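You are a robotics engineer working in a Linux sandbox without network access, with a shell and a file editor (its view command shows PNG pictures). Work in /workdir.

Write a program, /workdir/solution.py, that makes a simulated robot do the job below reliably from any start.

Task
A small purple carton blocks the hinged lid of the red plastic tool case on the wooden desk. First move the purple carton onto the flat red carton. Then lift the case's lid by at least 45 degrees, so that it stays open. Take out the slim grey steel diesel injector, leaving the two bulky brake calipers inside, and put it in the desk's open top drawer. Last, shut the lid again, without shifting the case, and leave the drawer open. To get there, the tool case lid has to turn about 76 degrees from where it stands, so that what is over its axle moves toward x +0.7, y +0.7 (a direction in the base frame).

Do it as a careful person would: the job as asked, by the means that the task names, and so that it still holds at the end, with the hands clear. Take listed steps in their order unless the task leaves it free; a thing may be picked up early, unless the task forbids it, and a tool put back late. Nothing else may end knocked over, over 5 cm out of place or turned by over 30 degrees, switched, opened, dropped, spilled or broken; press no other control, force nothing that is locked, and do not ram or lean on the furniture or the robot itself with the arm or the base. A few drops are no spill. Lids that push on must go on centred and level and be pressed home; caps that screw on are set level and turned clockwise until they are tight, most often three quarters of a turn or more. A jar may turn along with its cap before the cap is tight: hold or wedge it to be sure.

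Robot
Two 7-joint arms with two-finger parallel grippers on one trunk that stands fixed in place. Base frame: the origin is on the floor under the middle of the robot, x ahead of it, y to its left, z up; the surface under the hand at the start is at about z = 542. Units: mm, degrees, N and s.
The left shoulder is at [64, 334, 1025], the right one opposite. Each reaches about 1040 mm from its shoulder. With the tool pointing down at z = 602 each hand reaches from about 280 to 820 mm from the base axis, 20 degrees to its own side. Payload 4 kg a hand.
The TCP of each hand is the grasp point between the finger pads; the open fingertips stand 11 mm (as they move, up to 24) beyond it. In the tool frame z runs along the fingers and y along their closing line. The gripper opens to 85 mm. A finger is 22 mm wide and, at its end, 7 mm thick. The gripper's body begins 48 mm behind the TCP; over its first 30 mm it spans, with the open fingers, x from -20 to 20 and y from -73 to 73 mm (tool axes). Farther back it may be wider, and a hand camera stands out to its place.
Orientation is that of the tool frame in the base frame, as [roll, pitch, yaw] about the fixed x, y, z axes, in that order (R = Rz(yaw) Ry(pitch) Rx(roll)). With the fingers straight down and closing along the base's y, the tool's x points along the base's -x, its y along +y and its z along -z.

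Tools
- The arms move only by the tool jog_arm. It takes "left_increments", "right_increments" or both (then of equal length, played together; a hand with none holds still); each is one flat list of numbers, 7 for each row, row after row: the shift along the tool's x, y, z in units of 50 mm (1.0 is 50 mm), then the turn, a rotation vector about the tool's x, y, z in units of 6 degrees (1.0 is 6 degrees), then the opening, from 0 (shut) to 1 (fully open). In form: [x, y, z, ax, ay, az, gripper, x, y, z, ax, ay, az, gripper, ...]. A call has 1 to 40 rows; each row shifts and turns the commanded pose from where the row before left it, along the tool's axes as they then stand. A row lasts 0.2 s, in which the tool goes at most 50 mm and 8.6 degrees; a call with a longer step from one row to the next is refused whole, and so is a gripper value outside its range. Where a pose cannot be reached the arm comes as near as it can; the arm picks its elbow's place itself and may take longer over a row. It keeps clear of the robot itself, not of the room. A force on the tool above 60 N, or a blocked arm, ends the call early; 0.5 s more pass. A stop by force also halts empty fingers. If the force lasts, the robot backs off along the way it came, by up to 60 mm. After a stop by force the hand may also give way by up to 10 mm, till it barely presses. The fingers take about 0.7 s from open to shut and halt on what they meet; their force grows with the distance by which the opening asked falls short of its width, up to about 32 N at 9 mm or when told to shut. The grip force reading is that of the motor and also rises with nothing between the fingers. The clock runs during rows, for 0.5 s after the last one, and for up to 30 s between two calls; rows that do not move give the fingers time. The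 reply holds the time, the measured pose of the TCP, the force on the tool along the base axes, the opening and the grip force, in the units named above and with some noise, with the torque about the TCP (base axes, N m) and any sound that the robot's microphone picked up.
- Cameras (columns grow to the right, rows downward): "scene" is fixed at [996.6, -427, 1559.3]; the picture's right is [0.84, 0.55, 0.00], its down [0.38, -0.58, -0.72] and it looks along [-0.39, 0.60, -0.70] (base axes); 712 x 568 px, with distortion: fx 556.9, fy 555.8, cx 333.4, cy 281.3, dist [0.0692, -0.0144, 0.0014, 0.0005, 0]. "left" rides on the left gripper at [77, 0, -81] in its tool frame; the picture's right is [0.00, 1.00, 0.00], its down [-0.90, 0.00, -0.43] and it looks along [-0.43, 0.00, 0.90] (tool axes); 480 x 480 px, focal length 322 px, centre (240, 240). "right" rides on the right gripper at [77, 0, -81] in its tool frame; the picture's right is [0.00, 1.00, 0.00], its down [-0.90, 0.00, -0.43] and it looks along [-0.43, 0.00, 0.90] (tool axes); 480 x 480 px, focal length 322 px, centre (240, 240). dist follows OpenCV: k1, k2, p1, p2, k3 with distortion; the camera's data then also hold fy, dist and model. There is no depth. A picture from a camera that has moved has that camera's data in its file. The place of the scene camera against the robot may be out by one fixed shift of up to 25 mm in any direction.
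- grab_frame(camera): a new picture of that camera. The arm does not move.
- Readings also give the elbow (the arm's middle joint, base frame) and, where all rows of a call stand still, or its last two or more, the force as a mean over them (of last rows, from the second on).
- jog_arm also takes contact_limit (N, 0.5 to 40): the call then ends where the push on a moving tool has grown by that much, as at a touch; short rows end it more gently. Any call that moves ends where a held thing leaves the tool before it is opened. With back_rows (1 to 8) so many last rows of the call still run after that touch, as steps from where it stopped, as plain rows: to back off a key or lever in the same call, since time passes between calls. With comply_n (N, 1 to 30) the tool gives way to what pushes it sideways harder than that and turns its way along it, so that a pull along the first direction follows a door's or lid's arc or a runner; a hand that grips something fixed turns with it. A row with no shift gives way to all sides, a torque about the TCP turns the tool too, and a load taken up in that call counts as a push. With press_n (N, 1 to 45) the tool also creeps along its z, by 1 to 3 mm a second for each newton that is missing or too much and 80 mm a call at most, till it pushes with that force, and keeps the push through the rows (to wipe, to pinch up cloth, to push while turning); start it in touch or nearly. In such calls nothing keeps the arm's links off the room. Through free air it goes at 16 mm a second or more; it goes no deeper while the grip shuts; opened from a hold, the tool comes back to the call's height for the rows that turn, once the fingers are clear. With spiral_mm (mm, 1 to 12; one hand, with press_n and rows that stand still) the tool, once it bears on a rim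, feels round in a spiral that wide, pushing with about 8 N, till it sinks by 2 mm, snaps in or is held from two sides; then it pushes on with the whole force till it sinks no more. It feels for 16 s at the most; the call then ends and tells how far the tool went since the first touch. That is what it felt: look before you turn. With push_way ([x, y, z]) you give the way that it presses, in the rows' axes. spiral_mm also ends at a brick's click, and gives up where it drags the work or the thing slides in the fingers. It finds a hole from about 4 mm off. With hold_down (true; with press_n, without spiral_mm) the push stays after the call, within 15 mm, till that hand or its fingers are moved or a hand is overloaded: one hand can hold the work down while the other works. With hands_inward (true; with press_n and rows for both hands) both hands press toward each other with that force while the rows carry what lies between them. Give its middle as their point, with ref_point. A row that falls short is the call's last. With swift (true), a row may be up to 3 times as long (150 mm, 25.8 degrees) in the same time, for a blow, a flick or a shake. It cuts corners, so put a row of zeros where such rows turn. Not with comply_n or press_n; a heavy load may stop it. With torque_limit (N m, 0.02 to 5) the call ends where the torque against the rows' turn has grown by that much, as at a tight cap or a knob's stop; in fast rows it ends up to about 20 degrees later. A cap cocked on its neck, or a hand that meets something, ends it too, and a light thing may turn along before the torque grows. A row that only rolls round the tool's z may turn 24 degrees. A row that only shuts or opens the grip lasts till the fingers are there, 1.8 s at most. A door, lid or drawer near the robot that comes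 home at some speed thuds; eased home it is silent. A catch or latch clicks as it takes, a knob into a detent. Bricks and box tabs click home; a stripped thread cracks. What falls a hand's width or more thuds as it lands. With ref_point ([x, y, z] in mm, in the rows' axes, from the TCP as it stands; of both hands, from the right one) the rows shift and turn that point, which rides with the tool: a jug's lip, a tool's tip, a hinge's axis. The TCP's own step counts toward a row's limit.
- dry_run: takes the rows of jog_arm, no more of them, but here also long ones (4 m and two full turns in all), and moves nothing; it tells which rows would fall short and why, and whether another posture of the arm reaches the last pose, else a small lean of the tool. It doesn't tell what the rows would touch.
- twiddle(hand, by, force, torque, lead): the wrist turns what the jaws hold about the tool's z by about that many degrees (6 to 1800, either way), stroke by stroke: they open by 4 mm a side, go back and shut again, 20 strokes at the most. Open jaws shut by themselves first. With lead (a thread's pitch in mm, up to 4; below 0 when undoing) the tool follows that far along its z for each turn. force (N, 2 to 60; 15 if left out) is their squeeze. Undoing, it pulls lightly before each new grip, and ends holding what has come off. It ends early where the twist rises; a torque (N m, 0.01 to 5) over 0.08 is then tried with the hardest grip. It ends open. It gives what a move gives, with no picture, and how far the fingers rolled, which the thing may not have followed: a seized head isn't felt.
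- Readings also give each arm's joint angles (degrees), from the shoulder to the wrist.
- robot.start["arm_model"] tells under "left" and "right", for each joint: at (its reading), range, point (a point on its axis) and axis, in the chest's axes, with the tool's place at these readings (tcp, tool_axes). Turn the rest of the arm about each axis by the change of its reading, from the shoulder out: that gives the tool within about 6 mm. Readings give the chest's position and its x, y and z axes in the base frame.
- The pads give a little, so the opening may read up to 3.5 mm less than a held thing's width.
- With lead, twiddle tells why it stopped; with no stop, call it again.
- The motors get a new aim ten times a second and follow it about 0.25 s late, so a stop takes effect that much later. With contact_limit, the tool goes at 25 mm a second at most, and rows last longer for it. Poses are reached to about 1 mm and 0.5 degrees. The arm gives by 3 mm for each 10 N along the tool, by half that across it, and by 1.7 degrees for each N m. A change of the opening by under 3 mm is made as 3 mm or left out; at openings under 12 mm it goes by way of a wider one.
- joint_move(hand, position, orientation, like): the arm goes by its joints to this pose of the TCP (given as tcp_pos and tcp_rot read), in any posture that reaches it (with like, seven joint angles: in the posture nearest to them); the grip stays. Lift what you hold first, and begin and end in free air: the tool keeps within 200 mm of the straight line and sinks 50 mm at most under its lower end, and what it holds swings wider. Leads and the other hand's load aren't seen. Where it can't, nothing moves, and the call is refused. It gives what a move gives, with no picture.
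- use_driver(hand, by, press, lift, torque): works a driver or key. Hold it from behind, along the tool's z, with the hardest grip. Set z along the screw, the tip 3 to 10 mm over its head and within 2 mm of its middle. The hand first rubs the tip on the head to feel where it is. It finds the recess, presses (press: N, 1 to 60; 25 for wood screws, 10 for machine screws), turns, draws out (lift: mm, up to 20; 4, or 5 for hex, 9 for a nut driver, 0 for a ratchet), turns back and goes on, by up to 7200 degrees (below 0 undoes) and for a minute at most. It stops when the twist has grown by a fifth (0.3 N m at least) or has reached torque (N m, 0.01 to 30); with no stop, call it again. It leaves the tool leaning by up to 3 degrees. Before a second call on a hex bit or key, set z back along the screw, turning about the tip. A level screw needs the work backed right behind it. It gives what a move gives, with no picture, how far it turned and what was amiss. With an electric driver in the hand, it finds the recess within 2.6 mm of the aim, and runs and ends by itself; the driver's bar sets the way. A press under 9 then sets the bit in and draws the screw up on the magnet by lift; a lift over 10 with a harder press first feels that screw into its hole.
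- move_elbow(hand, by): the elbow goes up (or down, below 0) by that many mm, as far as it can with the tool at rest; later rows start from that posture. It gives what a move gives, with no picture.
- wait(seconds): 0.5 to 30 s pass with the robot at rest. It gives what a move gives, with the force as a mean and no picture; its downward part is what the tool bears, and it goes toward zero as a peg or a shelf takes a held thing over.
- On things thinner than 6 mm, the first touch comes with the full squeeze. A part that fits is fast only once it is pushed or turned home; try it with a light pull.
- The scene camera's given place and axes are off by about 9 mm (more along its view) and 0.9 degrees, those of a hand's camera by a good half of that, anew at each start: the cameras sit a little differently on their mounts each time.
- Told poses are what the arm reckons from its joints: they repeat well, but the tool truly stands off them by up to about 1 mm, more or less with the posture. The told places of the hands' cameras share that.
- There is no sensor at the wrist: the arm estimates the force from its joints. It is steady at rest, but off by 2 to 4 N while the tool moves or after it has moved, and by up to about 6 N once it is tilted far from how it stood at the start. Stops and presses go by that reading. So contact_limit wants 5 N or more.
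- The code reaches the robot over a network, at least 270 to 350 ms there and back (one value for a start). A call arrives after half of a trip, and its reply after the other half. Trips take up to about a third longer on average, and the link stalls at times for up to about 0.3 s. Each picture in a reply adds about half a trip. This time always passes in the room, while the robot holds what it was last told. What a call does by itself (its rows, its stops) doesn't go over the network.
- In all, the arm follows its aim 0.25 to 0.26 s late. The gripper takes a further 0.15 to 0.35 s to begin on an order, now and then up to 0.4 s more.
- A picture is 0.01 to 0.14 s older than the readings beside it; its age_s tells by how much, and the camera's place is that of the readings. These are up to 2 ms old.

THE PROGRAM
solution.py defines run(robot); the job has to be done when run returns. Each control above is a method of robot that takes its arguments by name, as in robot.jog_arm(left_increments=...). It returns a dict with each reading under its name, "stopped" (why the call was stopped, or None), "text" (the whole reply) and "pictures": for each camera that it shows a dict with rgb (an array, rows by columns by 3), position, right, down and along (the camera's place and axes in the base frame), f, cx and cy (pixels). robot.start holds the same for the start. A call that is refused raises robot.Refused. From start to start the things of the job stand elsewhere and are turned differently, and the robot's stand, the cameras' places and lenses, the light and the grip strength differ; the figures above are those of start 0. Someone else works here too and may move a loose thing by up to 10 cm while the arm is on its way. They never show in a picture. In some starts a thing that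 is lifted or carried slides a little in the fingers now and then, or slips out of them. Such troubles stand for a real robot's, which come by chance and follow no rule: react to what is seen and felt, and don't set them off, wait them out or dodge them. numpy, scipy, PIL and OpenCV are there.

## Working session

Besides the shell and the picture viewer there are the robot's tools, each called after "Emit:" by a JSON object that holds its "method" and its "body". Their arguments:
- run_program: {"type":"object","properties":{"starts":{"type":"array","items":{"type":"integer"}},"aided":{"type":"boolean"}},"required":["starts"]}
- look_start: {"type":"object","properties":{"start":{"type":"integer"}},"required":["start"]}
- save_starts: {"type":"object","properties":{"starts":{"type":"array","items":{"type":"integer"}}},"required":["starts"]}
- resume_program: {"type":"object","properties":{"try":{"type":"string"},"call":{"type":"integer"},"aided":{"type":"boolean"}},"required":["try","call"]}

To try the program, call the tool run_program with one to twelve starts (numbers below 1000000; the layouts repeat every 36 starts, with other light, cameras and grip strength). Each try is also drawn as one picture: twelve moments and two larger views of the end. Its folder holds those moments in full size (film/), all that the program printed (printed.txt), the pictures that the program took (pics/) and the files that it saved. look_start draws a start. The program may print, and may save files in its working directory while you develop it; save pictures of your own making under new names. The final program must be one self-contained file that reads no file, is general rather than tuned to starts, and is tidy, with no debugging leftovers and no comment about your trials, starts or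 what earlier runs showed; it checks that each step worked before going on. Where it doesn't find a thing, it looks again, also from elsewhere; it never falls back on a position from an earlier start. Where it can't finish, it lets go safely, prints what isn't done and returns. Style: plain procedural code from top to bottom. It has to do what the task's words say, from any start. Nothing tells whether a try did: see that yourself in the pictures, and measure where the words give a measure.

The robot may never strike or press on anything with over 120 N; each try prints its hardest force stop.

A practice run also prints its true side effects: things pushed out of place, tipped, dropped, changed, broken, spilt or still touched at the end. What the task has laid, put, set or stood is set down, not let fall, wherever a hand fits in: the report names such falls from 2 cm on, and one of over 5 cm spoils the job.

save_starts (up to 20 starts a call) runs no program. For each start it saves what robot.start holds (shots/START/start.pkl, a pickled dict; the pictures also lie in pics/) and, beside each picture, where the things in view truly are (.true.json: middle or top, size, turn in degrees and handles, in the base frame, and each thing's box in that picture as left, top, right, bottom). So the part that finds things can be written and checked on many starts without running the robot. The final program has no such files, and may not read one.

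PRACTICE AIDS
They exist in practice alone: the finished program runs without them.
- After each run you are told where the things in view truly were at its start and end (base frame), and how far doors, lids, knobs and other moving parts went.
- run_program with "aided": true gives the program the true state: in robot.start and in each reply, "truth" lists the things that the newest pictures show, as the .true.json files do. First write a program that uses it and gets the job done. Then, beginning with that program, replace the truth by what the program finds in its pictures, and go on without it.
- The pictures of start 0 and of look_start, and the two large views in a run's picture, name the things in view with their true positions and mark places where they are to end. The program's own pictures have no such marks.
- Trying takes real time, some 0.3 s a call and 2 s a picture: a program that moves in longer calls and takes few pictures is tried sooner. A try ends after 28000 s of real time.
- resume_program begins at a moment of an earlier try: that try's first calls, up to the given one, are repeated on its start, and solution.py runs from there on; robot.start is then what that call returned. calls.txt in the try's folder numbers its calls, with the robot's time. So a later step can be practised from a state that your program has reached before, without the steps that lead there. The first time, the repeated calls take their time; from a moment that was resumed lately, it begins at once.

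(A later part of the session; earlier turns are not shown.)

```bash
cd /workdir && cat src/p0_head.py src/p1_motion.py
```

```text
"""Clear the tool case's lid, open it, put the injector in the drawer and shut the lid again.

Lengths are in mm and angles in degrees. A pose is a pair (position, axes as columns) in the base
frame; a box is a triple (centre, axes, half sizes).
"""
from functools import cache
from itertools import islice, product
from types import SimpleNamespace

import cv2
import numpy as np
from scipy.ndimage import map_coordinates
from scipy.optimize import minimize
from scipy.spatial.transform import Rotation

HANDS = ("right", "left")
X, Y, UP = np.eye(3)

# Robot.
UPPER_ARM, FOREARM, WRIST_TO_TCP = 420.8, 314.4, 309.5
JOINT_LOW = np.array([-168, -120, -168, 14, -168, -112, -168])
JOINT_HIGH = np.array([168, 120, 168, 141, 168, 112, 168])
SHOULDER_TORQUE = 39500.0  # N mm
ARM_WEIGHTS = np.array([22.4, 22.6, 12.2])  # N, as if they hung at the elbow, the wrist and the TCP.
MOUNT_PLAY = np.array([2.5, 2.5, 5.0, 0.3, 0.3, 0.3])  # How far a hand camera may sit off its told pose.
WIDE = 85.0
JAW_DEPTH = 25.0  # What reaches farther behind the TCP is caught by the fingers' links.

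# Desk. Its frame lies under the top's front left corner, x toward the wall and y to the left.
DESK_TOP, DESK_THICKNESS, DESK_DEPTH, DESK_WIDTH = 740.0, 25.0, 515.0, 1100.0
DRAWER_FLOOR, DRAWER_RIM, DRAWER_FRONT_TOP = 542.0, 697.0, 712.0
DRAWER_LEFT, DRAWER_RIGHT = -47.0, -423.0

# Tool case. Its frame lies in the middle of the hinge, with the desk's sense of axes.
HINGE_HEIGHT, CASE_DEPTH, CASE_HALF_WIDTH, CASE_FLOOR = 799.0, 251.0, 150.0, 745.0
CASE_CORNER, CASE_FILLET = 20.0, 7.0
LID_THICKNESS, LIP_UNDERSIDE, LIP_LENGTH = 40.0, 22.0, 14.0
LID_TOP = HINGE_HEIGHT + LID_THICKNESS
LID_OPEN = 76.0

# Loose things.
PURPLE_SIZE, RED_SIZE = np.array([80.0, 50.0, 50.0]), np.array([100.0, 100.0, 35.0])
CALIPER_PARTS = ((-73, -30, 0), (73, 30, 14)), ((-61, -42, 0), (61, 42, 24)), ((-42, -44, 0), (42, 44, 70))
INJECTOR_SIZE = np.array([80.0, 25.0, 25.0])
INJECTOR_PROFILE = (8, 13.0), (27, 11.0), (40, 6.0)  # Distance from its middle, radius.


class Unfinished(Exception):
    """A step of the job cannot be completed."""


# ---------------------------------------------------------------- geometry

def unit(vector):
    return vector / np.linalg.norm(vector)


def turn(axis, angle):
    return cv2.Rodrigues(axis * np.radians(angle))[0]


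def turn_between(first, second):
    """The rotation vector (radians, in the first axes) that leads to the second axes."""
    return Rotation.from_matrix(first.T @ second).as_rotvec()


def bearing(vector):
    return np.degrees(np.arctan2(vector[1], vector[0]))


def wrapped(angle, period=360.0):
    return (angle + period / 2) % period - period / 2


def tool_axes(heading, tilt):
    """Fingers tilted from straight down toward the heading, with the camera on the upper side."""
    return turn(UP, heading) @ turn(Y, -tilt) @ turn(X, 180.0)


def shifted(pose, up=0.0, back=0.0):
    """A tool pose, raised and drawn back along its fingers."""
    return pose[0] + up * UP - back * pose[1][:, 2], pose[1]


def placed(pose, points):
    return pose[0] + np.asarray(points, float) @ pose[1].T


def local(pose, points):
    return (points - pose[0]) @ pose[1]


def box_in(pose, low, high):
    low, high = np.array(low, float), np.array(high, float)
    return placed(pose, (low + high) / 2), pose[1], (high - low) / 2


def top_of(box):
    return box[0] + np.abs(box[1][2]) @ box[2] * UP


def foot_of(box):
    return 2 * box[0] - top_of(box)


def stepped(poses, step, turn_step):
    """Poses at short intervals along the straight lines through the given ones."""
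    result = [poses[0]]
    for (start, axes), (end, end_axes) in zip(poses, poses[1:]):
        rotation = np.degrees(turn_between(axes, end_axes))
        count = int(np.ceil(max(np.linalg.norm(end - start) / step, np.linalg.norm(rotation) / turn_step, 1)))
        for part in np.arange(1, count + 1) / count:
            result.append((start + part * (end - start), axes @ turn(rotation, part)))
    return result


def lid_pose(case, angle):
    return case[0], case[1] @ turn(Y, angle)


# ---------------------------------------------------------------- what is in the way

def shell_boxes(pose, rim, bottom):
    """The four walls and the bottom of one half of the case."""
    low, high, side = min(rim, bottom), max(rim, bottom), CASE_HALF_WIDTH
    plate = sorted((bottom, bottom + 5 * np.sign(rim - bottom)))
    return [box_in(pose, (-CASE_DEPTH, -side, plate[0]), (0, side, plate[1])),
            box_in(pose, (-CASE_DEPTH, -side, low), (5 - CASE_DEPTH, side, high)),
            box_in(pose, (-6, -side, low), (0, side, high)),
            box_in(pose, (-CASE_DEPTH, -side, low), (0, 5 - side, high)),
            box_in(pose, (-CASE_DEPTH, side - 5, low), (0, side, high))]


def handle_box(case):
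    return box_in(case, (-CASE_DEPTH - 47, -68, -22), (-CASE_DEPTH, 68, -7))


def obstacles(job, without=()):
    """Boxes to keep out of, as stacked arrays; the parts named in `without` are left out."""
    desk, front, lid = job.desk, -job.drawer_out, lid_pose(job.case, job.lid)
    parts = {
        "desk": [box_in(desk, (0, -DESK_WIDTH, DRAWER_RIM), (DESK_DEPTH, 0, DESK_TOP))],
        "wall": [box_in(desk, (DESK_DEPTH - 20, -2000, 0), (900, 2000, 2500))],
        "shelves": [box_in(desk, (55, 50, 0), (DESK_DEPTH, 1500, 2500))],
        "post": [box_in(desk, (-1100, -720, 0), (-625, -385, 2500))],
        "bottles": [box_in(desk, (20, -DESK_WIDTH, DESK_TOP), (DESK_DEPTH, -690, 1025))],
        "drawer": [box_in(desk, (front - 24, DRAWER_RIGHT - 30, 500), (front, DRAWER_LEFT + 30, DRAWER_FRONT_TOP)),
                   box_in(desk, (front, DRAWER_LEFT, 500), (200, DRAWER_LEFT + 20, DRAWER_RIM)),
                   box_in(desk, (front, DRAWER_RIGHT - 20, 500), (200, DRAWER_RIGHT, DRAWER_RIM))],
        "case": shell_boxes(job.case, 1, DESK_TOP - HINGE_HEIGHT) + [handle_box(job.case)],
        "lid": shell_boxes(lid, 1, LID_THICKNESS)
               + [box_in(lid, (-CASE_DEPTH - LIP_LENGTH, -45, LIP_UNDERSIDE), (-CASE_DEPTH, 45, LIP_UNDERSIDE + 6))],
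        "calipers": job.calipers,
        "purple": [job.purple] if job.purple else [],
        "red": [job.red] if job.red else [],
    }
    boxes = [box for name, part in parts.items() if name not in without for box in part]
    return tuple(np.array(column) for column in zip(*boxes))


def clearance(centres, radii, boxes):
    """The smallest gap between any of the balls and any of the boxes."""
    middles, axes, halves = boxes
    outside = np.abs((centres - middles[:, None]) @ axes) - halves[:, None]
    return (np.linalg.norm(np.maximum(outside, 0), axis=2) - radii).min()


def fingertip_reach(opening):
    """How far the fingertips stand beyond the TCP."""
    return 24.0 - 13.0 * (opening / WIDE) ** 2.5


@cache
def hand_balls(opening):
    """Centres (tool frame) and radii of balls that cover the gripper and its camera."""
    tip, pad, spread = fingertip_reach(opening), opening / 2, opening / WIDE
    knuckle, crank = np.array([7, pad + 23, tip - 50, 9]), np.array([4, 52 + 7 * spread, -63 - 24 * spread, 14])
    finger = [(7.5, pad + 3.5, tip - 3.5, 3.6), (7, pad + 4.5, tip - 13, 5), (7, pad + 7, tip - 25, 7),
              (6, pad + 12, tip - 37, 9), (13, pad + 7, tip - 45, 8), (11, pad * 0.6 + 10, tip - 62, 10),
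              knuckle, (knuckle + crank) / 2, crank, (0, 18, -68, 22)]
    balls = [np.multiply(ball, (x, y, 1, 1)) for ball, x, y in product(finger, (-1, 1), (-1, 1))]
    balls += [(0, 0, -112, 42), (0, 0, -165, 46), (77, 0, -95, 34), (55, 28, -150, 28), (55, -28, -150, 28)]
    return np.array(balls)[:, :3], np.array(balls)[:, 3]


# ---------------------------------------------------------------- arm model and planning

def arm_state(job, hand, joints):
    """The tool's pose, and the joints' points and axes, at these joint angles."""
    model = job.arms[hand]
    offset, rotation = job.chest
    points, axes = [], []
    for point, axis, angle in zip(model["point"], model["axis"], joints - model["at"]):
        points.append(offset + rotation @ point)
        axes.append(rotation @ axis)
        step = turn(axis, angle)
        offset, rotation = offset + rotation @ (point - step @ point), rotation @ step
    return (offset + rotation @ model["tcp"], rotation @ model["tool_axes"].T), np.array(points), np.array(axes)


def shoulder(job, hand):
    return placed(job.chest, job.arms[hand]["point"][1])


def solve(job, hand, joints, pose):
    """The nearest joint angles that reach the pose, or None if they lie out of range."""
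    for _ in range(12):
        (position, axes), points, joint_axes = arm_state(job, hand, joints)
        error = np.r_[pose[0] - position, 300 * axes @ turn_between(axes, pose[1])]
        if np.linalg.norm(error) < 1.0:
            return joints if np.all((JOINT_LOW < joints) & (joints < JOINT_HIGH)) else None
        jacobian = np.vstack([np.cross(joint_axes, position - points).T, 300 * joint_axes.T])
        joints = joints + np.degrees(jacobian.T @ np.linalg.solve(jacobian @ jacobian.T + 100 * np.eye(6), error))
    return None


def twist_bend_twist(rotation):
    """Both sets of angles about z, y and z again that make up a rotation."""
    first = bearing(rotation[:, 2])
    bend = np.degrees(np.arccos(np.clip(rotation[2, 2], -1, 1)))
    last = bearing((turn(Y, -bend) @ turn(UP, -first) @ rotation)[:, 0])
    return (first, bend, last), (wrapped(first + 180), -bend, wrapped(last + 180))


def mirrored(hand, angles):
    """Joint readings from angles counted about the axes of an arm that points straight up."""
    return np.array(angles) * ([1, 1, -1, 1, -1, 1, -1] if hand == "right" else [-1, 1, 1, 1, 1, 1, 1])


def posture(job, hand, pose, swivel):
    """Joint angles for a pose, with the elbow swung this far from straight up, or None."""
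    to_wrist = shifted(pose, back=WRIST_TO_TCP)[0] - shoulder(job, hand)
    span = np.linalg.norm(to_wrist)
    if not UPPER_ARM - FOREARM < span < UPPER_ARM + FOREARM:
        return None
    elbow = np.degrees(np.arccos((span ** 2 - UPPER_ARM ** 2 - FOREARM ** 2) / (2 * UPPER_ARM * FOREARM)))
    lean = np.degrees(np.arccos(to_wrist[2] / span) - np.arcsin(FOREARM * np.sin(np.radians(elbow)) / span))
    upper = turn(to_wrist / span, swivel) @ turn(UP, bearing(to_wrist)) @ turn(Y, lean)
    wrist = (upper @ turn(Y, elbow)).T @ pose[1] @ turn(UP, 180.0)
    angles = [*min(twist_bend_twist(upper), key=lambda three: abs(three[2])), elbow,
              *min(twist_bend_twist(wrist), key=lambda three: abs(three[0]) + abs(three[2]) / 2)]
    return solve(job, hand, mirrored(hand, angles), pose)


def arm_clearance(job, hand, joints, opening, boxes):
    pose, points, _ = arm_state(job, hand, joints)
    centres, radii = hand_balls(opening)
    links = np.vstack([np.linspace(points[a], points[b], count) for a, b, count in ((1, 3, 9), (3, 5, 7), (5, 6, 3))])
    return clearance(np.vstack([placed(pose, centres), links]), np.r_[radii, [58] * 16, [46] * 3], boxes)


def lifting_force(job, hand, joints):
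    """What the shoulder can lift at the tool besides the arm's own weight."""
    pose, points, axes = arm_state(job, hand, joints)
    levers = np.abs(np.cross([points[3], points[5], pose[0]] - points[1], UP) @ axes[1])
    return (SHOULDER_TORQUE - ARM_WEIGHTS @ levers) / max(levers[2], 1.0)


def rest_posture(job, hand):
    """Folded up high over its own shoulder, out of the other arm's way and clear of the shelves."""
    ahead, boxes = bearing(job.case[0] - shoulder(job, hand)), obstacles(job)
    postures = [mirrored(hand, [ahead - aside, -22.0, 0, 75, 0, 100, 0]) for aside in (0, 10, 20, 30)]
    return max(postures, key=lambda joints: min(arm_clearance(job, hand, joints, WIDE, boxes), 60.0))


def rehearse(job, plan, boxes):
    """Follow a plan in the model. The last joint angles, or None if the arm would fall short, whip round or hit."""
    joints = plan.first
    for pose in stepped(plan.poses, 20.0, 8.0):
        before, joints = joints, solve(job, plan.hand, joints, pose)
        if joints is None or np.abs(joints - before).max() > 16.0:
            return None
        if arm_clearance(job, plan.hand, joints, plan.opening, boxes) < 1.0:
            return None
    return joints


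def route_to(job, hand, goal):
    """Postures that lead through free air to the goal posture, or None."""
    boxes, start, rest = obstacles(job), joints_now(job, hand), rest_posture(job, hand)
    opening = job.opening[hand]
    margin = min(25.0, *(arm_clearance(job, hand, joints, opening, boxes) - 2 for joints in (start, goal)))
    detours = [[], [(start + goal + rest) / 3], [(start + rest) / 2, (goal + rest) / 2], [rest]]
    for size, joint, sign in product((15, 35), np.eye(7)[[0, 1, 3, 5]], (-1, 1)):
        detours += [[stop + sign * size * joint for stop in detour] for detour in detours[1:3]]
    for detour in detours:
        stops = detour + [goal]
        way = np.vstack([np.linspace(a, b, 2 + int(np.abs(b - a).max() / 3)) for a, b in zip([start] + stops, stops)])
        if all(arm_clearance(job, hand, joints, opening, boxes) >= margin for joints in way):
            return stops
    return None


def option(cost, hand, poses, opening=WIDE, **details):
    return SimpleNamespace(cost=cost, hand=hand, poses=poses, opening=opening, **details)


def workable(job, options, without=(), joints=None, lift=0.0):
    """Yield the options that the arm can follow, the easiest and roomiest first.

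    They are followed from the given joint angles, or else from a posture chosen for their first pose,
    in which the arm can lift with at least the force `lift`.
    """
    boxes, ranked = obstacles(job, without), []
    for plan in options:
        wrists = np.array([shifted(pose, back=WRIST_TO_TCP)[0] for pose in plan.poses])
        span = np.linalg.norm(wrists - shoulder(job, plan.hand), axis=1).max()
        if span > UPPER_ARM + FOREARM - 4:
            continue
        centres, radii = hand_balls(plan.opening)
        gap = min(clearance(placed(pose, centres), radii, boxes) for pose in plan.poses)
        if gap >= 1.0:
            ranked.append((plan.cost + max(span - 690, 0) / 2 + 3 * max(12 - gap, 0), plan))
    ranked = [plan for _, plan in sorted(ranked, key=lambda entry: entry[0])[:200]]
    for swivels, plan in product([(0, 30, -30), (60, -60, 90, -90)] if joints is None else [(None,)], ranked):
        for swivel in swivels:
            plan.first = joints if swivel is None else posture(job, plan.hand, plan.poses[0], swivel)
            if plan.first is None or lifting_force(job, plan.hand, plan.first) < lift:
                continue
            plan.last = rehearse(job, plan, boxes)
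            if plan.last is not None and (swivel is None or route_to(job, plan.hand, plan.first)):
                yield plan
                break


def best(job, options, without=(), joints=None, lift=0.0):
    return next(workable(job, options, without, joints, lift), None)


# ---------------------------------------------------------------- moving

def joints_now(job, hand):
    return np.array(job.now[hand + "_joint angles"], float)


def pose_now(job, hand):
    axes = Rotation.from_euler("xyz", job.now[hand + "_tcp_rot"], degrees=True).as_matrix()
    return np.array(job.now[hand + "_tcp_pos"], float), axes


def send_rows(job, hand, rows, **limits):
    """Play rows of six numbers with the hand's present opening. True if they were cut short."""
    for first in range(0, len(rows), 40):
        flat = [float(number) for row in rows[first:first + 40] for number in (*row, job.opening[hand] / WIDE)]
        job.now = job.robot.jog_arm(**{hand + "_increments": flat}, **limits)
        if job.now["stopped"]:
            return True
    return False


def rows_through(poses, step):
    way = stepped(poses, step, 7.0)
    return [np.r_[local(a, b[0]) / 50, np.degrees(turn_between(a[1], b[1])) / 6] for a, b in zip(way, way[1:])]


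def move(job, hand, poses, step=35.0, **limits):
    """Go in straight lines through the poses, `step` mm a row. True if the move was cut short.

    A hand that is held back has its aim taken back too, so that it doesn't go on pushing.
    """
    if send_rows(job, hand, rows_through([pose_now(job, hand), *poses], step), **limits):
        return True
    if np.linalg.norm(pose_now(job, hand)[0] - poses[-1][0]) < 10.0:
        return False
    send_rows(job, hand, rows_through([poses[-1], pose_now(job, hand)], 10.0))
    return True


def feel(job, hand, pose, force=6.0):
    """Creep toward a pose. True if something was touched on the way."""
    return move(job, hand, [pose], step=1.5, contact_limit=force)


def set_grip(job, hand, opening):
    if opening != job.opening[hand]:
        job.opening[hand] = opening
        send_rows(job, hand, np.zeros((2, 6)))


def travel(job, hand, goal):
    """Take the empty hand to a posture by its joints."""
    stops = route_to(job, hand, goal)
    if stops is None:
        raise Unfinished(f"the {hand} arm has no free way")
    for stop in stops:
        start = joints_now(job, hand)
        if np.abs(stop - start).max() < 1.0:
            continue
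        for joints in np.linspace(start, stop, 2 + int(np.abs(stop - start)[:6].max() / 60))[1:]:
            position, axes = arm_state(job, hand, joints)[0]
            job.now = job.robot.joint_move(
                hand=hand, position=position.tolist(), like=joints.tolist(),
                orientation=Rotation.from_matrix(axes).as_euler("xyz", degrees=True).tolist())
            if job.now["stopped"]:
                raise Unfinished(f"the {hand} arm was stopped on its way")


def rest(job, hand):
    if hand not in job.resting:
        travel(job, hand, rest_posture(job, hand))
        job.resting.add(hand)


def begin(job, plan):
    """Put the other arm away and bring the plan's hand to its first pose."""
    for hand in HANDS:
        if hand != plan.hand:
            rest(job, hand)
    job.resting.discard(plan.hand)
    travel(job, plan.hand, plan.first)
    set_grip(job, plan.hand, plan.opening)


def change_cost(job, hand):
    """What speaks against calling a resting arm to work."""
    return (10.0 if hand in job.resting else 0.0) + (0.0 if hand in job.mounts else 10.0)


def look_at(job, target, distance, slant=20.0, aside=0.0):
    """Take a hand picture of a point, from about this distance, slant and angle off the desk's front."""
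    options = []
    for hand, off, view, scale in product(job.mounts or HANDS, range(-80, 61, 20), range(-10, 71, 10), (1.0, 1.25, 1.5)):
        axes = tool_axes(bearing(job.desk[1][:, 0]) + off, view + 17.0)
        position = target - axes @ ([76.0, 0.0, -81.0] + scale * distance * turn(Y, -17.0)[:, 2])
        cost = change_cost(job, hand) + abs(off - aside) / 3 + abs(view - slant) + 60 * (scale - 1)
        options.append(option(cost, hand, [(position, axes), shifted((position, axes), up=-25.0, back=-10.0)]))
    plan = best(job, options)
    if plan is None:
        raise Unfinished("no hand camera can be brought into place")
    begin(job, plan)
    return picture(job, plan.hand)
```

```bash
cd /workdir && cat src/p2_vision.py
```

```text
# ---------------------------------------------------------------- pictures

def mounted(pose, mount):
    """A camera's told pose, corrected by a shift and a turn in its own axes."""
    return placed(pose, mount[:3]), pose[1] @ turn(mount[3:], 1.0)


def project(view, points, pose=None):
    """The pixels of those points that lie in front of the camera."""
    ahead = local(pose or view.pose, points)
    ahead = ahead[ahead[:, 2] > 20.0]
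    return view.centre + view.focal * ahead[:, :2] / ahead[:, 2:]


def on_level(view, mask, height):
    """Where the rays through a mask's pixels come down to a height."""
    rays = view.rays[mask] @ view.pose[1].T
    return view.pose[0] + rays * (height - view.pose[0][2]) / np.minimum(rays[:, 2:], -0.05)


def disc(radius):
    return cv2.getStructuringElement(cv2.MORPH_ELLIPSE, (2 * int(radius) + 1,) * 2)


def grown(mask, radius):
    return cv2.dilate(mask.astype(np.uint8), disc(radius)) > 0


def blobs(mask, least):
    """The connected parts of a mask with at least so many pixels, the largest first."""
    solid = cv2.morphologyEx(mask.astype(np.uint8), cv2.MORPH_OPEN, disc(1))
    _, labels, stats, _ = cv2.connectedComponentsWithStats(solid)
    areas = stats[1:, cv2.CC_STAT_AREA]
    return [labels == 1 + index for index in np.argsort(-areas) if areas[index] >= least]


def filled(view, pixels):
    mask = np.zeros(view.rays.shape[:2], np.uint8)
    if len(pixels):
        cv2.fillConvexPoly(mask, cv2.convexHull(np.round(pixels).astype(np.int32)), 1)
    return mask > 0


def silhouette(view, *shapes):
    """The mask of the pixels covered by convex shapes, each given as points."""
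    return np.any([filled(view, project(view, points)) for points in shapes], 0)


def colour_cast(rgb, fingers):
    """The camera's cast, from the grey fingers."""
    value = rgb.max(2)
    grey = rgb[~grown(~fingers, 20) & (value > 25) & (value < 235) & (rgb.min(2) > 0.65 * value)]
    return np.median(grey / grey.mean(1, keepdims=True), 0) if len(grey) > 500 else np.ones(3, np.float32)


def make_view(job, hand, shot):
    """A hand camera's picture, sorted into masks by colour; `hidden` is what the fingers cover."""
    rgb = cv2.GaussianBlur(shot["rgb"].astype(np.float32), (0, 0), 0.7)
    shape = rgb.shape[:2]
    told = np.array(shot["position"], float), np.column_stack([shot["right"], shot["down"], shot["along"]])
    view = SimpleNamespace(told=told, pose=mounted(told, job.mounts.get(hand, np.zeros(6))),
                           focal=shot["f"], centre=np.array([shot["cx"], shot["cy"]]) - 0.5)
    rays = np.dstack([*(np.indices(shape)[::-1] - view.centre[:, None, None]), np.full(shape, view.focal)])
    view.rays = rays / np.linalg.norm(rays, axis=2, keepdims=True)

    view.hidden = np.zeros(shape, bool)
    centres, radii = hand_balls(round(job.now[hand + "_opening"]))
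    for centre, radius in zip(local(view.pose, placed(pose_now(job, hand), centres)), radii):
        if centre[2] > radius:
            view.hidden |= centre @ centre - (view.rays @ centre) ** 2 < (radius + 5.0) ** 2

    if hand not in job.casts:
        job.casts[hand] = colour_cast(rgb, view.hidden)
    view.rgb = np.minimum(rgb / job.casts[hand], 255 / job.casts[hand].max())
    hue, saturation, value = cv2.split(cv2.cvtColor(view.rgb, cv2.COLOR_RGB2HSV))
    hue, chroma = wrapped(hue), saturation * value
    view.hidden &= grown(chroma < 45, 3)
    view.red = (hue > -25) & (hue < 11) & ((saturation > 0.4) | (chroma > 45)) & (value > 25)
    view.brown = (hue >= 11) & (hue < 26) & (saturation > 0.5) & (value > 15)
    view.wood = (hue >= 26) & (hue < 65) & (saturation > 0.25) & (value > 0.5 * np.percentile(value, 95))
    view.glare = (saturation < 0.25) & (value > 0.9 * np.percentile(value, 95))
    tinted = (hue > -118) & (hue < -30) & ((saturation > 0.35) | (chroma > 35)) & (value > 20) & ~view.hidden
    purple = [part for part in blobs(tinted, 60) if (part & (hue < -70) & (value > 50)).sum() > 40]
    view.purple = filled(view, np.argwhere(np.any(purple, 0))[:, ::-1])
    return view


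def picture(job, hand):
    return make_view(job, hand, job.robot.grab_frame(camera=hand)["pictures"][hand])


# ---------------------------------------------------------------- fitting outlines

def clue(view, inside, outside, unknown=False):
    """+1 where a pixel shows the thing, -1 where it shows something behind it, else 0."""
    return (inside.astype(np.float32) - outside) * ~(view.hidden | unknown)


def enclosed(sums, pixels):
    """The sum of a clue within the convex outline of the pixels, from its running sums along the rows."""
    if len(pixels) < 3:
        return 0.0
    hull = pixels[cv2.convexHull(pixels.astype(np.float32), returnPoints=False)[:, 0]]
    top = hull[:, 1].argmin()
    hull = np.vstack([hull[top:], hull[:top + 1]])
    bottom = hull[:, 1].argmax()
    levels = np.clip(hull[:, 1], 0, len(sums) - 1)
    levels = np.sort(np.r_[levels, np.ceil(levels[0]):levels[bottom]])
    rows = (levels[1:] + levels[:-1]) / 2
    right, left = (map_coordinates(sums, [rows, np.interp(rows, side[:, 1], side[:, 0]) - 0.5], order=1, mode="nearest")
                   for side in (hull[:bottom + 1], hull[bottom:][::-1]))
    return np.diff(levels) @ (right - left)


def fit(clues, outlines, guesses, doubt=lambda numbers: 0.0, tries=3):
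    """The numbers whose outlines, one for each clue, enclose the most: first by area, then by the edges alone."""
    def loss(numbers, sums):
        return (doubt(numbers) - sum(map(enclosed, sums, outlines(numbers)))) / 100

    for maps in (clues, [one * (grown(one > 0, 5) & grown(one < 0, 5)) for one in clues]):
        sums = [cv2.GaussianBlur(one, (0, 0), 1.0).cumsum(1, dtype=float) for one in maps]
        guesses = sorted(guesses, key=lambda guess: loss(np.array(guess, float), sums))[:tries]
        results = [minimize(loss, guess, (sums,), "L-BFGS-B", options={"eps": 0.01, "ftol": 1e-9, "maxiter": 80}) for guess in guesses]
        guesses = [min(results, key=lambda result: result.fun).x]
    return guesses[0]


def agreement(view, hints, *shapes):
    """From 0 to 1: how well the shapes' silhouette matches a clue, within it and just around it."""
    mask = silhouette(view, *shapes)
    around = grown(mask, 2 + min(np.sqrt(mask.sum()) / 6, 15)) & ~mask
    hits, misses = hints[mask].clip(0).sum(), (-hints[mask]).clip(0).sum() + hints[around].clip(0).sum()
    return hits / max(hits + misses, mask.sum() / 6, 1)


def corners(box, count=2):
    """A box's corners, or a lattice of more points through it."""
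    return placed(box, box[2] * (np.indices((count,) * 3).reshape(3, -1).T * 2 / (count - 1) - 1))


def level_pose(numbers, height):
    return np.array([numbers[0], numbers[1], height]), turn(UP, numbers[2])


@cache
def shell_points(bottom):
    """Points on one half of the case, with its rounded corners and edges."""
    points = []
    for quarter, sweep, bend in product(range(4), range(0, 91, 18), (None, 0, 30, 60, 90)):
        outward = turn(UP, 90 * quarter + sweep)[:, 0]
        middle = np.sign(turn(UP, 90 * quarter + 45)[:, 0]) * (CASE_DEPTH / 2 - CASE_CORNER, CASE_HALF_WIDTH - CASE_CORNER, 0)
        inset, drop = (0, abs(bottom)) if bend is None else CASE_FILLET * (1 - turn(UP, bend)[:2, 0])
        points.append(middle + (CASE_CORNER - inset) * outward + (-CASE_DEPTH / 2, 0, bottom - drop * np.sign(bottom)))
    return np.array(points)


def case_halves(case, angle):
    return placed(case, shell_points(DESK_TOP - HINGE_HEIGHT)), placed(lid_pose(case, angle), shell_points(LID_THICKNESS))


# ---------------------------------------------------------------- seeing the desk and the case

def desk_points(desk):
    return corners(box_in(desk, (0, -DESK_WIDTH, DESK_TOP - DESK_THICKNESS), (DESK_DEPTH, 0, DESK_TOP)), 7)


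def see_desk(job, views):
    """The desk's frame, or None. What the views leave open stays as it was known."""
    def outlines(numbers):
        return [project(view, desk_points(level_pose(numbers, 0.0))) for view in views]

    def doubt(numbers):
        return np.sum((numbers[:2] - job.desk[0][:2]) ** 2) if job.desk else 0.0

    clues = [clue(view, view.wood, ~view.wood, view.red | view.purple | view.glare) for view in views]
    guesses = [(*job.desk[0][:2], bearing(job.desk[1][:, 0]))] if job.desk else []
    for view in views:
        for blob, yaw in product(blobs(view.wood, 1000)[:2], range(-90, 91, 15)):
            spread = on_level(view, blob, DESK_TOP) @ turn(UP, yaw)
            corner = turn(UP, yaw) @ (spread[:, 0].min(), spread[:, 1].max(), 0)
            guesses.append((corner[0], corner[1], yaw))
    if not guesses:
        return None
    desk = level_pose(fit(clues, outlines, guesses, doubt), 0.0)
    return desk if max(agreement(view, one, desk_points(desk)) for view, one in zip(views, clues)) > 0.55 else None


def see_drawer(job, views):
    """How far the drawer stands out, or None."""
    def points(out):
        return corners(box_in(job.desk, (-out - 20, DRAWER_RIGHT - 8, DRAWER_FLOOR), (0, DRAWER_LEFT + 8, DRAWER_FRONT_TOP)))

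    clues = [clue(view, view.brown, ~view.brown, view.red | view.wood) for view in views]
    out, = fit(clues, lambda out: [project(view, points(*out)) for view in views], np.arange(100.0, 400.0, 10.0)[:, None])
    return out if max(agreement(view, one, points(out)) for view, one in zip(views, clues)) > 0.55 else None


def case_clue(view):
    return clue(view, view.red, ~view.red, grown(view.purple, 3))


def see_case(job, views):
    """The frame of the shut case, or None."""
    def halves(numbers):
        return np.vstack(case_halves(level_pose(numbers, HINGE_HEIGHT), 0.0))

    clues, yaw = [case_clue(view) for view in views], bearing(job.desk[1][:, 0])
    guesses = [(*placed(job.desk, (x, y, 0))[:2], yaw) for x, y in product(range(250, 520, 40), range(-950, -140, 40))]
    numbers = fit(clues, lambda numbers: [project(view, halves(numbers)) for view in views], guesses)
    match = max(agreement(view, one, halves(numbers)) for view, one in zip(views, clues))
    return level_pose(numbers, HINGE_HEIGHT) if match > 0.7 else None


def fit_mount(job, hand, views):
    """Fit the camera's mount and the case's place to views of the case. True if they all match."""
    def outlines(numbers):
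        halves = case_halves(level_pose(numbers, HINGE_HEIGHT), job.lid)
        return [project(view, half, mounted(view.told, numbers[3:] * MOUNT_PLAY)) for half in halves for view in views]

    clues = [case_clue(view) for view in views]
    guess = np.r_[job.case[0][:2], bearing(job.case[1][:, 0]), np.zeros(6)]
    numbers = fit(2 * clues, outlines, [guess], lambda numbers: 10 * numbers[3:] @ numbers[3:])
    case, mount = level_pose(numbers, HINGE_HEIGHT), numbers[3:] * MOUNT_PLAY
    for view, one in zip(views, clues):
        view.pose = mounted(view.told, mount)
        if agreement(view, one, *case_halves(case, job.lid)) < (0.65 if job.lid else 0.85):
            return False
    job.case, job.mounts[hand] = case, mount
    return True


def see_lid(job, view):
    """The lid's angle, or None."""
    def lid(numbers):
        return case_halves(job.case, numbers[0])[1]

    hints = case_clue(view) * ~silhouette(view, case_halves(job.case, 0.0)[0])
    numbers = fit([hints], lambda numbers: [project(view, lid(numbers))], [[angle] for angle in range(0, 120, 3)])
    return max(numbers[0], 0.0) if agreement(view, hints, lid(numbers)) > 0.6 else None


# ---------------------------------------------------------------- seeing loose things

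def over_desk(job, point):
    x, y, _ = local(job.desk, point)
    return 5 < x < DESK_DEPTH and -DESK_WIDTH < y < -5


def see_carton(job, view, hints, halves, floor):
    """The box on this floor, with one of these half sizes, that matches a clue best, or None."""
    def match(half):
        def box(numbers):
            return *level_pose(numbers, floor + half[2]), half

        found = box(fit([hints], lambda numbers: [project(view, corners(box(numbers)))], guesses))
        return agreement(view, hints, corners(found)) * over_desk(job, found[0]), found

    middles = [on_level(view, part, floor + halves[0][2]).mean(0) for part in blobs(hints > 0, 100)[:8]]
    guesses = [(*middle[:2], yaw) for middle in middles if over_desk(job, middle) for yaw in range(0, 180, 20)]
    return max([(0.6, None)] + [match(half) for half in halves if guesses], key=lambda entry: entry[0])[1]


def see_purple(job, view, near=None):
    """The purple carton, on the lid, the red carton or the desk, or None. `near` tells which way up it is."""
    if view.purple.sum() < 300:
        return None
    floor = DESK_TOP
    lid = box_in(job.case, (-CASE_DEPTH, -CASE_HALF_WIDTH, 0), (0, CASE_HALF_WIDTH, LID_THICKNESS))
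    for support in (job.red, lid):
        middle = on_level(view, view.purple, top_of(support)[2] + 0.7 * PURPLE_SIZE[2]).mean(0)
        if np.all(np.abs(local(support, middle))[:2] < support[2][:2]):
            floor = top_of(support)[2]
    spread = on_level(view, view.purple, floor + PURPLE_SIZE[2])
    printed_sides = silhouette(view, np.vstack([spread, spread - 0.8 * PURPLE_SIZE[2] * UP]))
    halves = [near[2]] if near else [PURPLE_SIZE / 2, PURPLE_SIZE[::-1] / 2]
    return see_carton(job, view, clue(view, view.purple, ~printed_sides), halves, floor)


def red_clue(job, view):
    covered = silhouette(view, corners(handle_box(job.case)), *case_halves(job.case, job.lid)) | view.purple
    on_desk = silhouette(view, desk_points(job.desk), desk_points(job.desk) + RED_SIZE[2] * UP)
    taped = ~grown(~grown(view.red | view.purple, 14), 14)
    return clue(view, view.red & on_desk, view.wood & ~taped | ~on_desk, grown(covered, 4))


def see_red(job, view):
    """The flat red carton, or None."""
    return see_carton(job, view, red_clue(job, view), [RED_SIZE / 2], DESK_TOP)


def red_in_place(job, view):
    """Whether what shows of the red carton past the held purple one fits the place where it was last seen."""
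    hints, mask = red_clue(job, view), silhouette(view, corners(job.red))
    misses = (hints[~grown(~mask, 8)] < 0).sum() + (hints[~grown(mask, 8)] > 0).sum()
    return misses < 0.05 * mask.sum() + (hints[mask] > 0).sum() / 2


def case_opening(job, view):
    return silhouette(view, corners(box_in(job.case, (7 - CASE_DEPTH, 7 - CASE_HALF_WIDTH, 0), (-7, CASE_HALF_WIDTH - 7, 0)), 5))


def see_calipers(job, view):
    """Boxes around the two bulky dark things in the open case."""
    def parts(numbers):
        return [box_in(level_pose(numbers, CASE_FLOOR), *part) for part in CALIPER_PARTS]

    def outlines(numbers):
        return [project(view, np.vstack([corners(part) for part in parts(numbers)]))]

    opening, yaw, boxes = case_opening(job, view), bearing(job.case[1][:, 0]), []
    guesses = [(*placed(job.case, (x, y, 0))[:2], yaw + swing)
               for x, y, swing in product(range(-200, -49, 25), range(-100, 101, 25), range(0, 180, 45))]
    grey = view.rgb[..., 0] < 1.5 * view.rgb[..., 1] + 4
    hints = clue(view, grey, ~grey / 2, ~opening)
    for _ in range(2):
        numbers = fit([hints], outlines, guesses, tries=6)
        hints[filled(view, *outlines(numbers))] = -0.5
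        boxes += parts(numbers)
    return boxes


def dull_clue(view, floor):
    """Positive for small things that have less colour than the floor around them, which lies at this height."""
    chroma = cv2.GaussianBlur(view.rgb[..., 0] - view.rgb[..., 2], (0, 0), 0.8)
    width = int(45.0 * view.focal / max(view.pose[0][2] - floor - 40.0, 80.0))
    ground = cv2.morphologyEx(chroma, cv2.MORPH_CLOSE, np.ones((width | 1,) * 2, np.uint8))
    return np.clip(2.75 - 5 * chroma / np.maximum(ground, 1), -1, 1) * ((ground > 10) & ~view.hidden)


def drawer_floor(job, view):
    """The mask of the drawer's floor as far as it shows."""
    floor, rim = (corners(box_in(job.desk, (-job.drawer_out, DRAWER_RIGHT, height), (150, DRAWER_LEFT, height)), 5)
                  for height in (DRAWER_FLOOR + 20, DRAWER_RIM))
    return silhouette(view, floor) & silhouette(view, rim) & ~grown(silhouette(view, desk_points(job.desk)), 4)


def injector_clue(job, view, floor):
    """The clue to the injector on one of the floors: in the case, on the desk or in the drawer."""
    if floor == CASE_FLOOR:
        clear = case_opening(job, view)
    elif floor == DESK_TOP:
        clear = silhouette(view, desk_points(job.desk)) & ~silhouette(view, *case_halves(job.case, job.lid))
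    else:
        clear = drawer_floor(job, view)
    hints = dull_clue(view, floor) * clear
    others = job.calipers if floor == CASE_FLOOR else [handle_box(job.case), job.red, job.purple]
    hints[grown(silhouette(view, *map(corners, others)), 4) & (hints > 0)] = 0.0
    for part in blobs(hints > 0, 30):
        (red, green, blue), ground = view.rgb[part].mean(0), view.rgb[grown(part, 8) & ~grown(part, 2)].mean(0)
        shadow = blue * ground[0] < red * (ground[2] + 0.03 * ground[0])
        if shadow or green > 1.3 * red or (floor == DESK_TOP and red > 0.85 * ground[0]):
            hints[part] = -1.0
    return np.where(hints == 0, np.float32(-0.2), hints)


def injector_box(numbers, floor):
    """The injector resting on the floor, from its place, the bearing of its length and its tilt from upright."""
    axes = turn(UP, numbers[2]) @ turn(Y, numbers[3] - 90.0)
    height = max(along * abs(axes[2, 0]) + radius * abs(axes[2, 2]) for along, radius in INJECTOR_PROFILE)
    return np.array([numbers[0], numbers[1], floor + height]), axes, INJECTOR_SIZE / 2


@cache
def injector_points():
    return np.array([(sign * along, *(radius * turn(UP, angle)[:2, 0]))
                     for (along, radius), sign, angle in product(INJECTOR_PROFILE, (-1, 1), range(0, 360, 30))])


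def see_injector(job, views, floor):
    """The injector, standing, lying or leaning on this floor, or None."""
    def shape(numbers):
        return placed(injector_box(numbers, floor), injector_points())

    clues, guesses = [injector_clue(job, view, floor) for view in views], []
    stances = [(0, 0)] + list(product(range(0, 360, 20), (45, 70, 90)))
    for view, hints in zip(views, clues):
        for part, stance in product(blobs(hints > 0, 60)[:6], stances):
            middle = on_level(view, part, injector_box((0, 0, *stance), floor)[0][2]).mean(0)
            guesses.append((middle[0], middle[1], *stance))
    if not guesses:
        return None
    numbers = fit(clues, lambda numbers: [project(view, shape(numbers)) for view in views], guesses, tries=6)
    matches = [agreement(view, hints, shape(numbers)) for view, hints in zip(views, clues)]
    return injector_box(numbers, floor) if max(matches) > 0.7 and min(matches) > 0.45 else None


def floor_under(job, point):
    x, y, _ = local(job.case, point)
    if point[2] < DRAWER_RIM:
        return DRAWER_FLOOR
    return CASE_FLOOR if -CASE_DEPTH < x < 0 and abs(y) < CASE_HALF_WIDTH else DESK_TOP


def follow_injector(job, view, near):
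    """The injector in a close view, if it is still turned as it was, or None."""
    def shape(shift):
        return placed(near, injector_points()) + (*shift, 0)

    hints = injector_clue(job, view, floor_under(job, near[0]))
    shift = fit([hints], lambda shift: [project(view, shape(shift))], [(0, 0)], lambda shift: shift @ shift)
    return (near[0] + (*shift, 0), *near[1:]) if agreement(view, hints, shape(shift)) > 0.55 else None


def see_drawer_room(job, view):
    """Spots on the drawer's floor, each with its distance from the nearest wall or thing."""
    coloured = view.rgb[..., 1] > view.rgb[..., 0]
    taken = on_level(view, drawer_floor(job, view) & ((dull_clue(view, DRAWER_FLOOR) > 0.3) | coloured), DRAWER_FLOOR)
    room = []
    for x, y in product(np.arange(40 - job.drawer_out, 0, 20), np.arange(DRAWER_RIGHT + 40, DRAWER_LEFT - 39, 20)):
        spot = placed(job.desk, (x, y, DRAWER_FLOOR))
        walls = min(x + job.drawer_out, y - DRAWER_RIGHT, DRAWER_LEFT - y)
        gaps = np.r_[np.linalg.norm(taken - spot, axis=1), [walls] * 20]
        room.append((spot, np.sort(gaps)[19]))
    return sorted(room, key=lambda entry: -entry[1])[:40]
```

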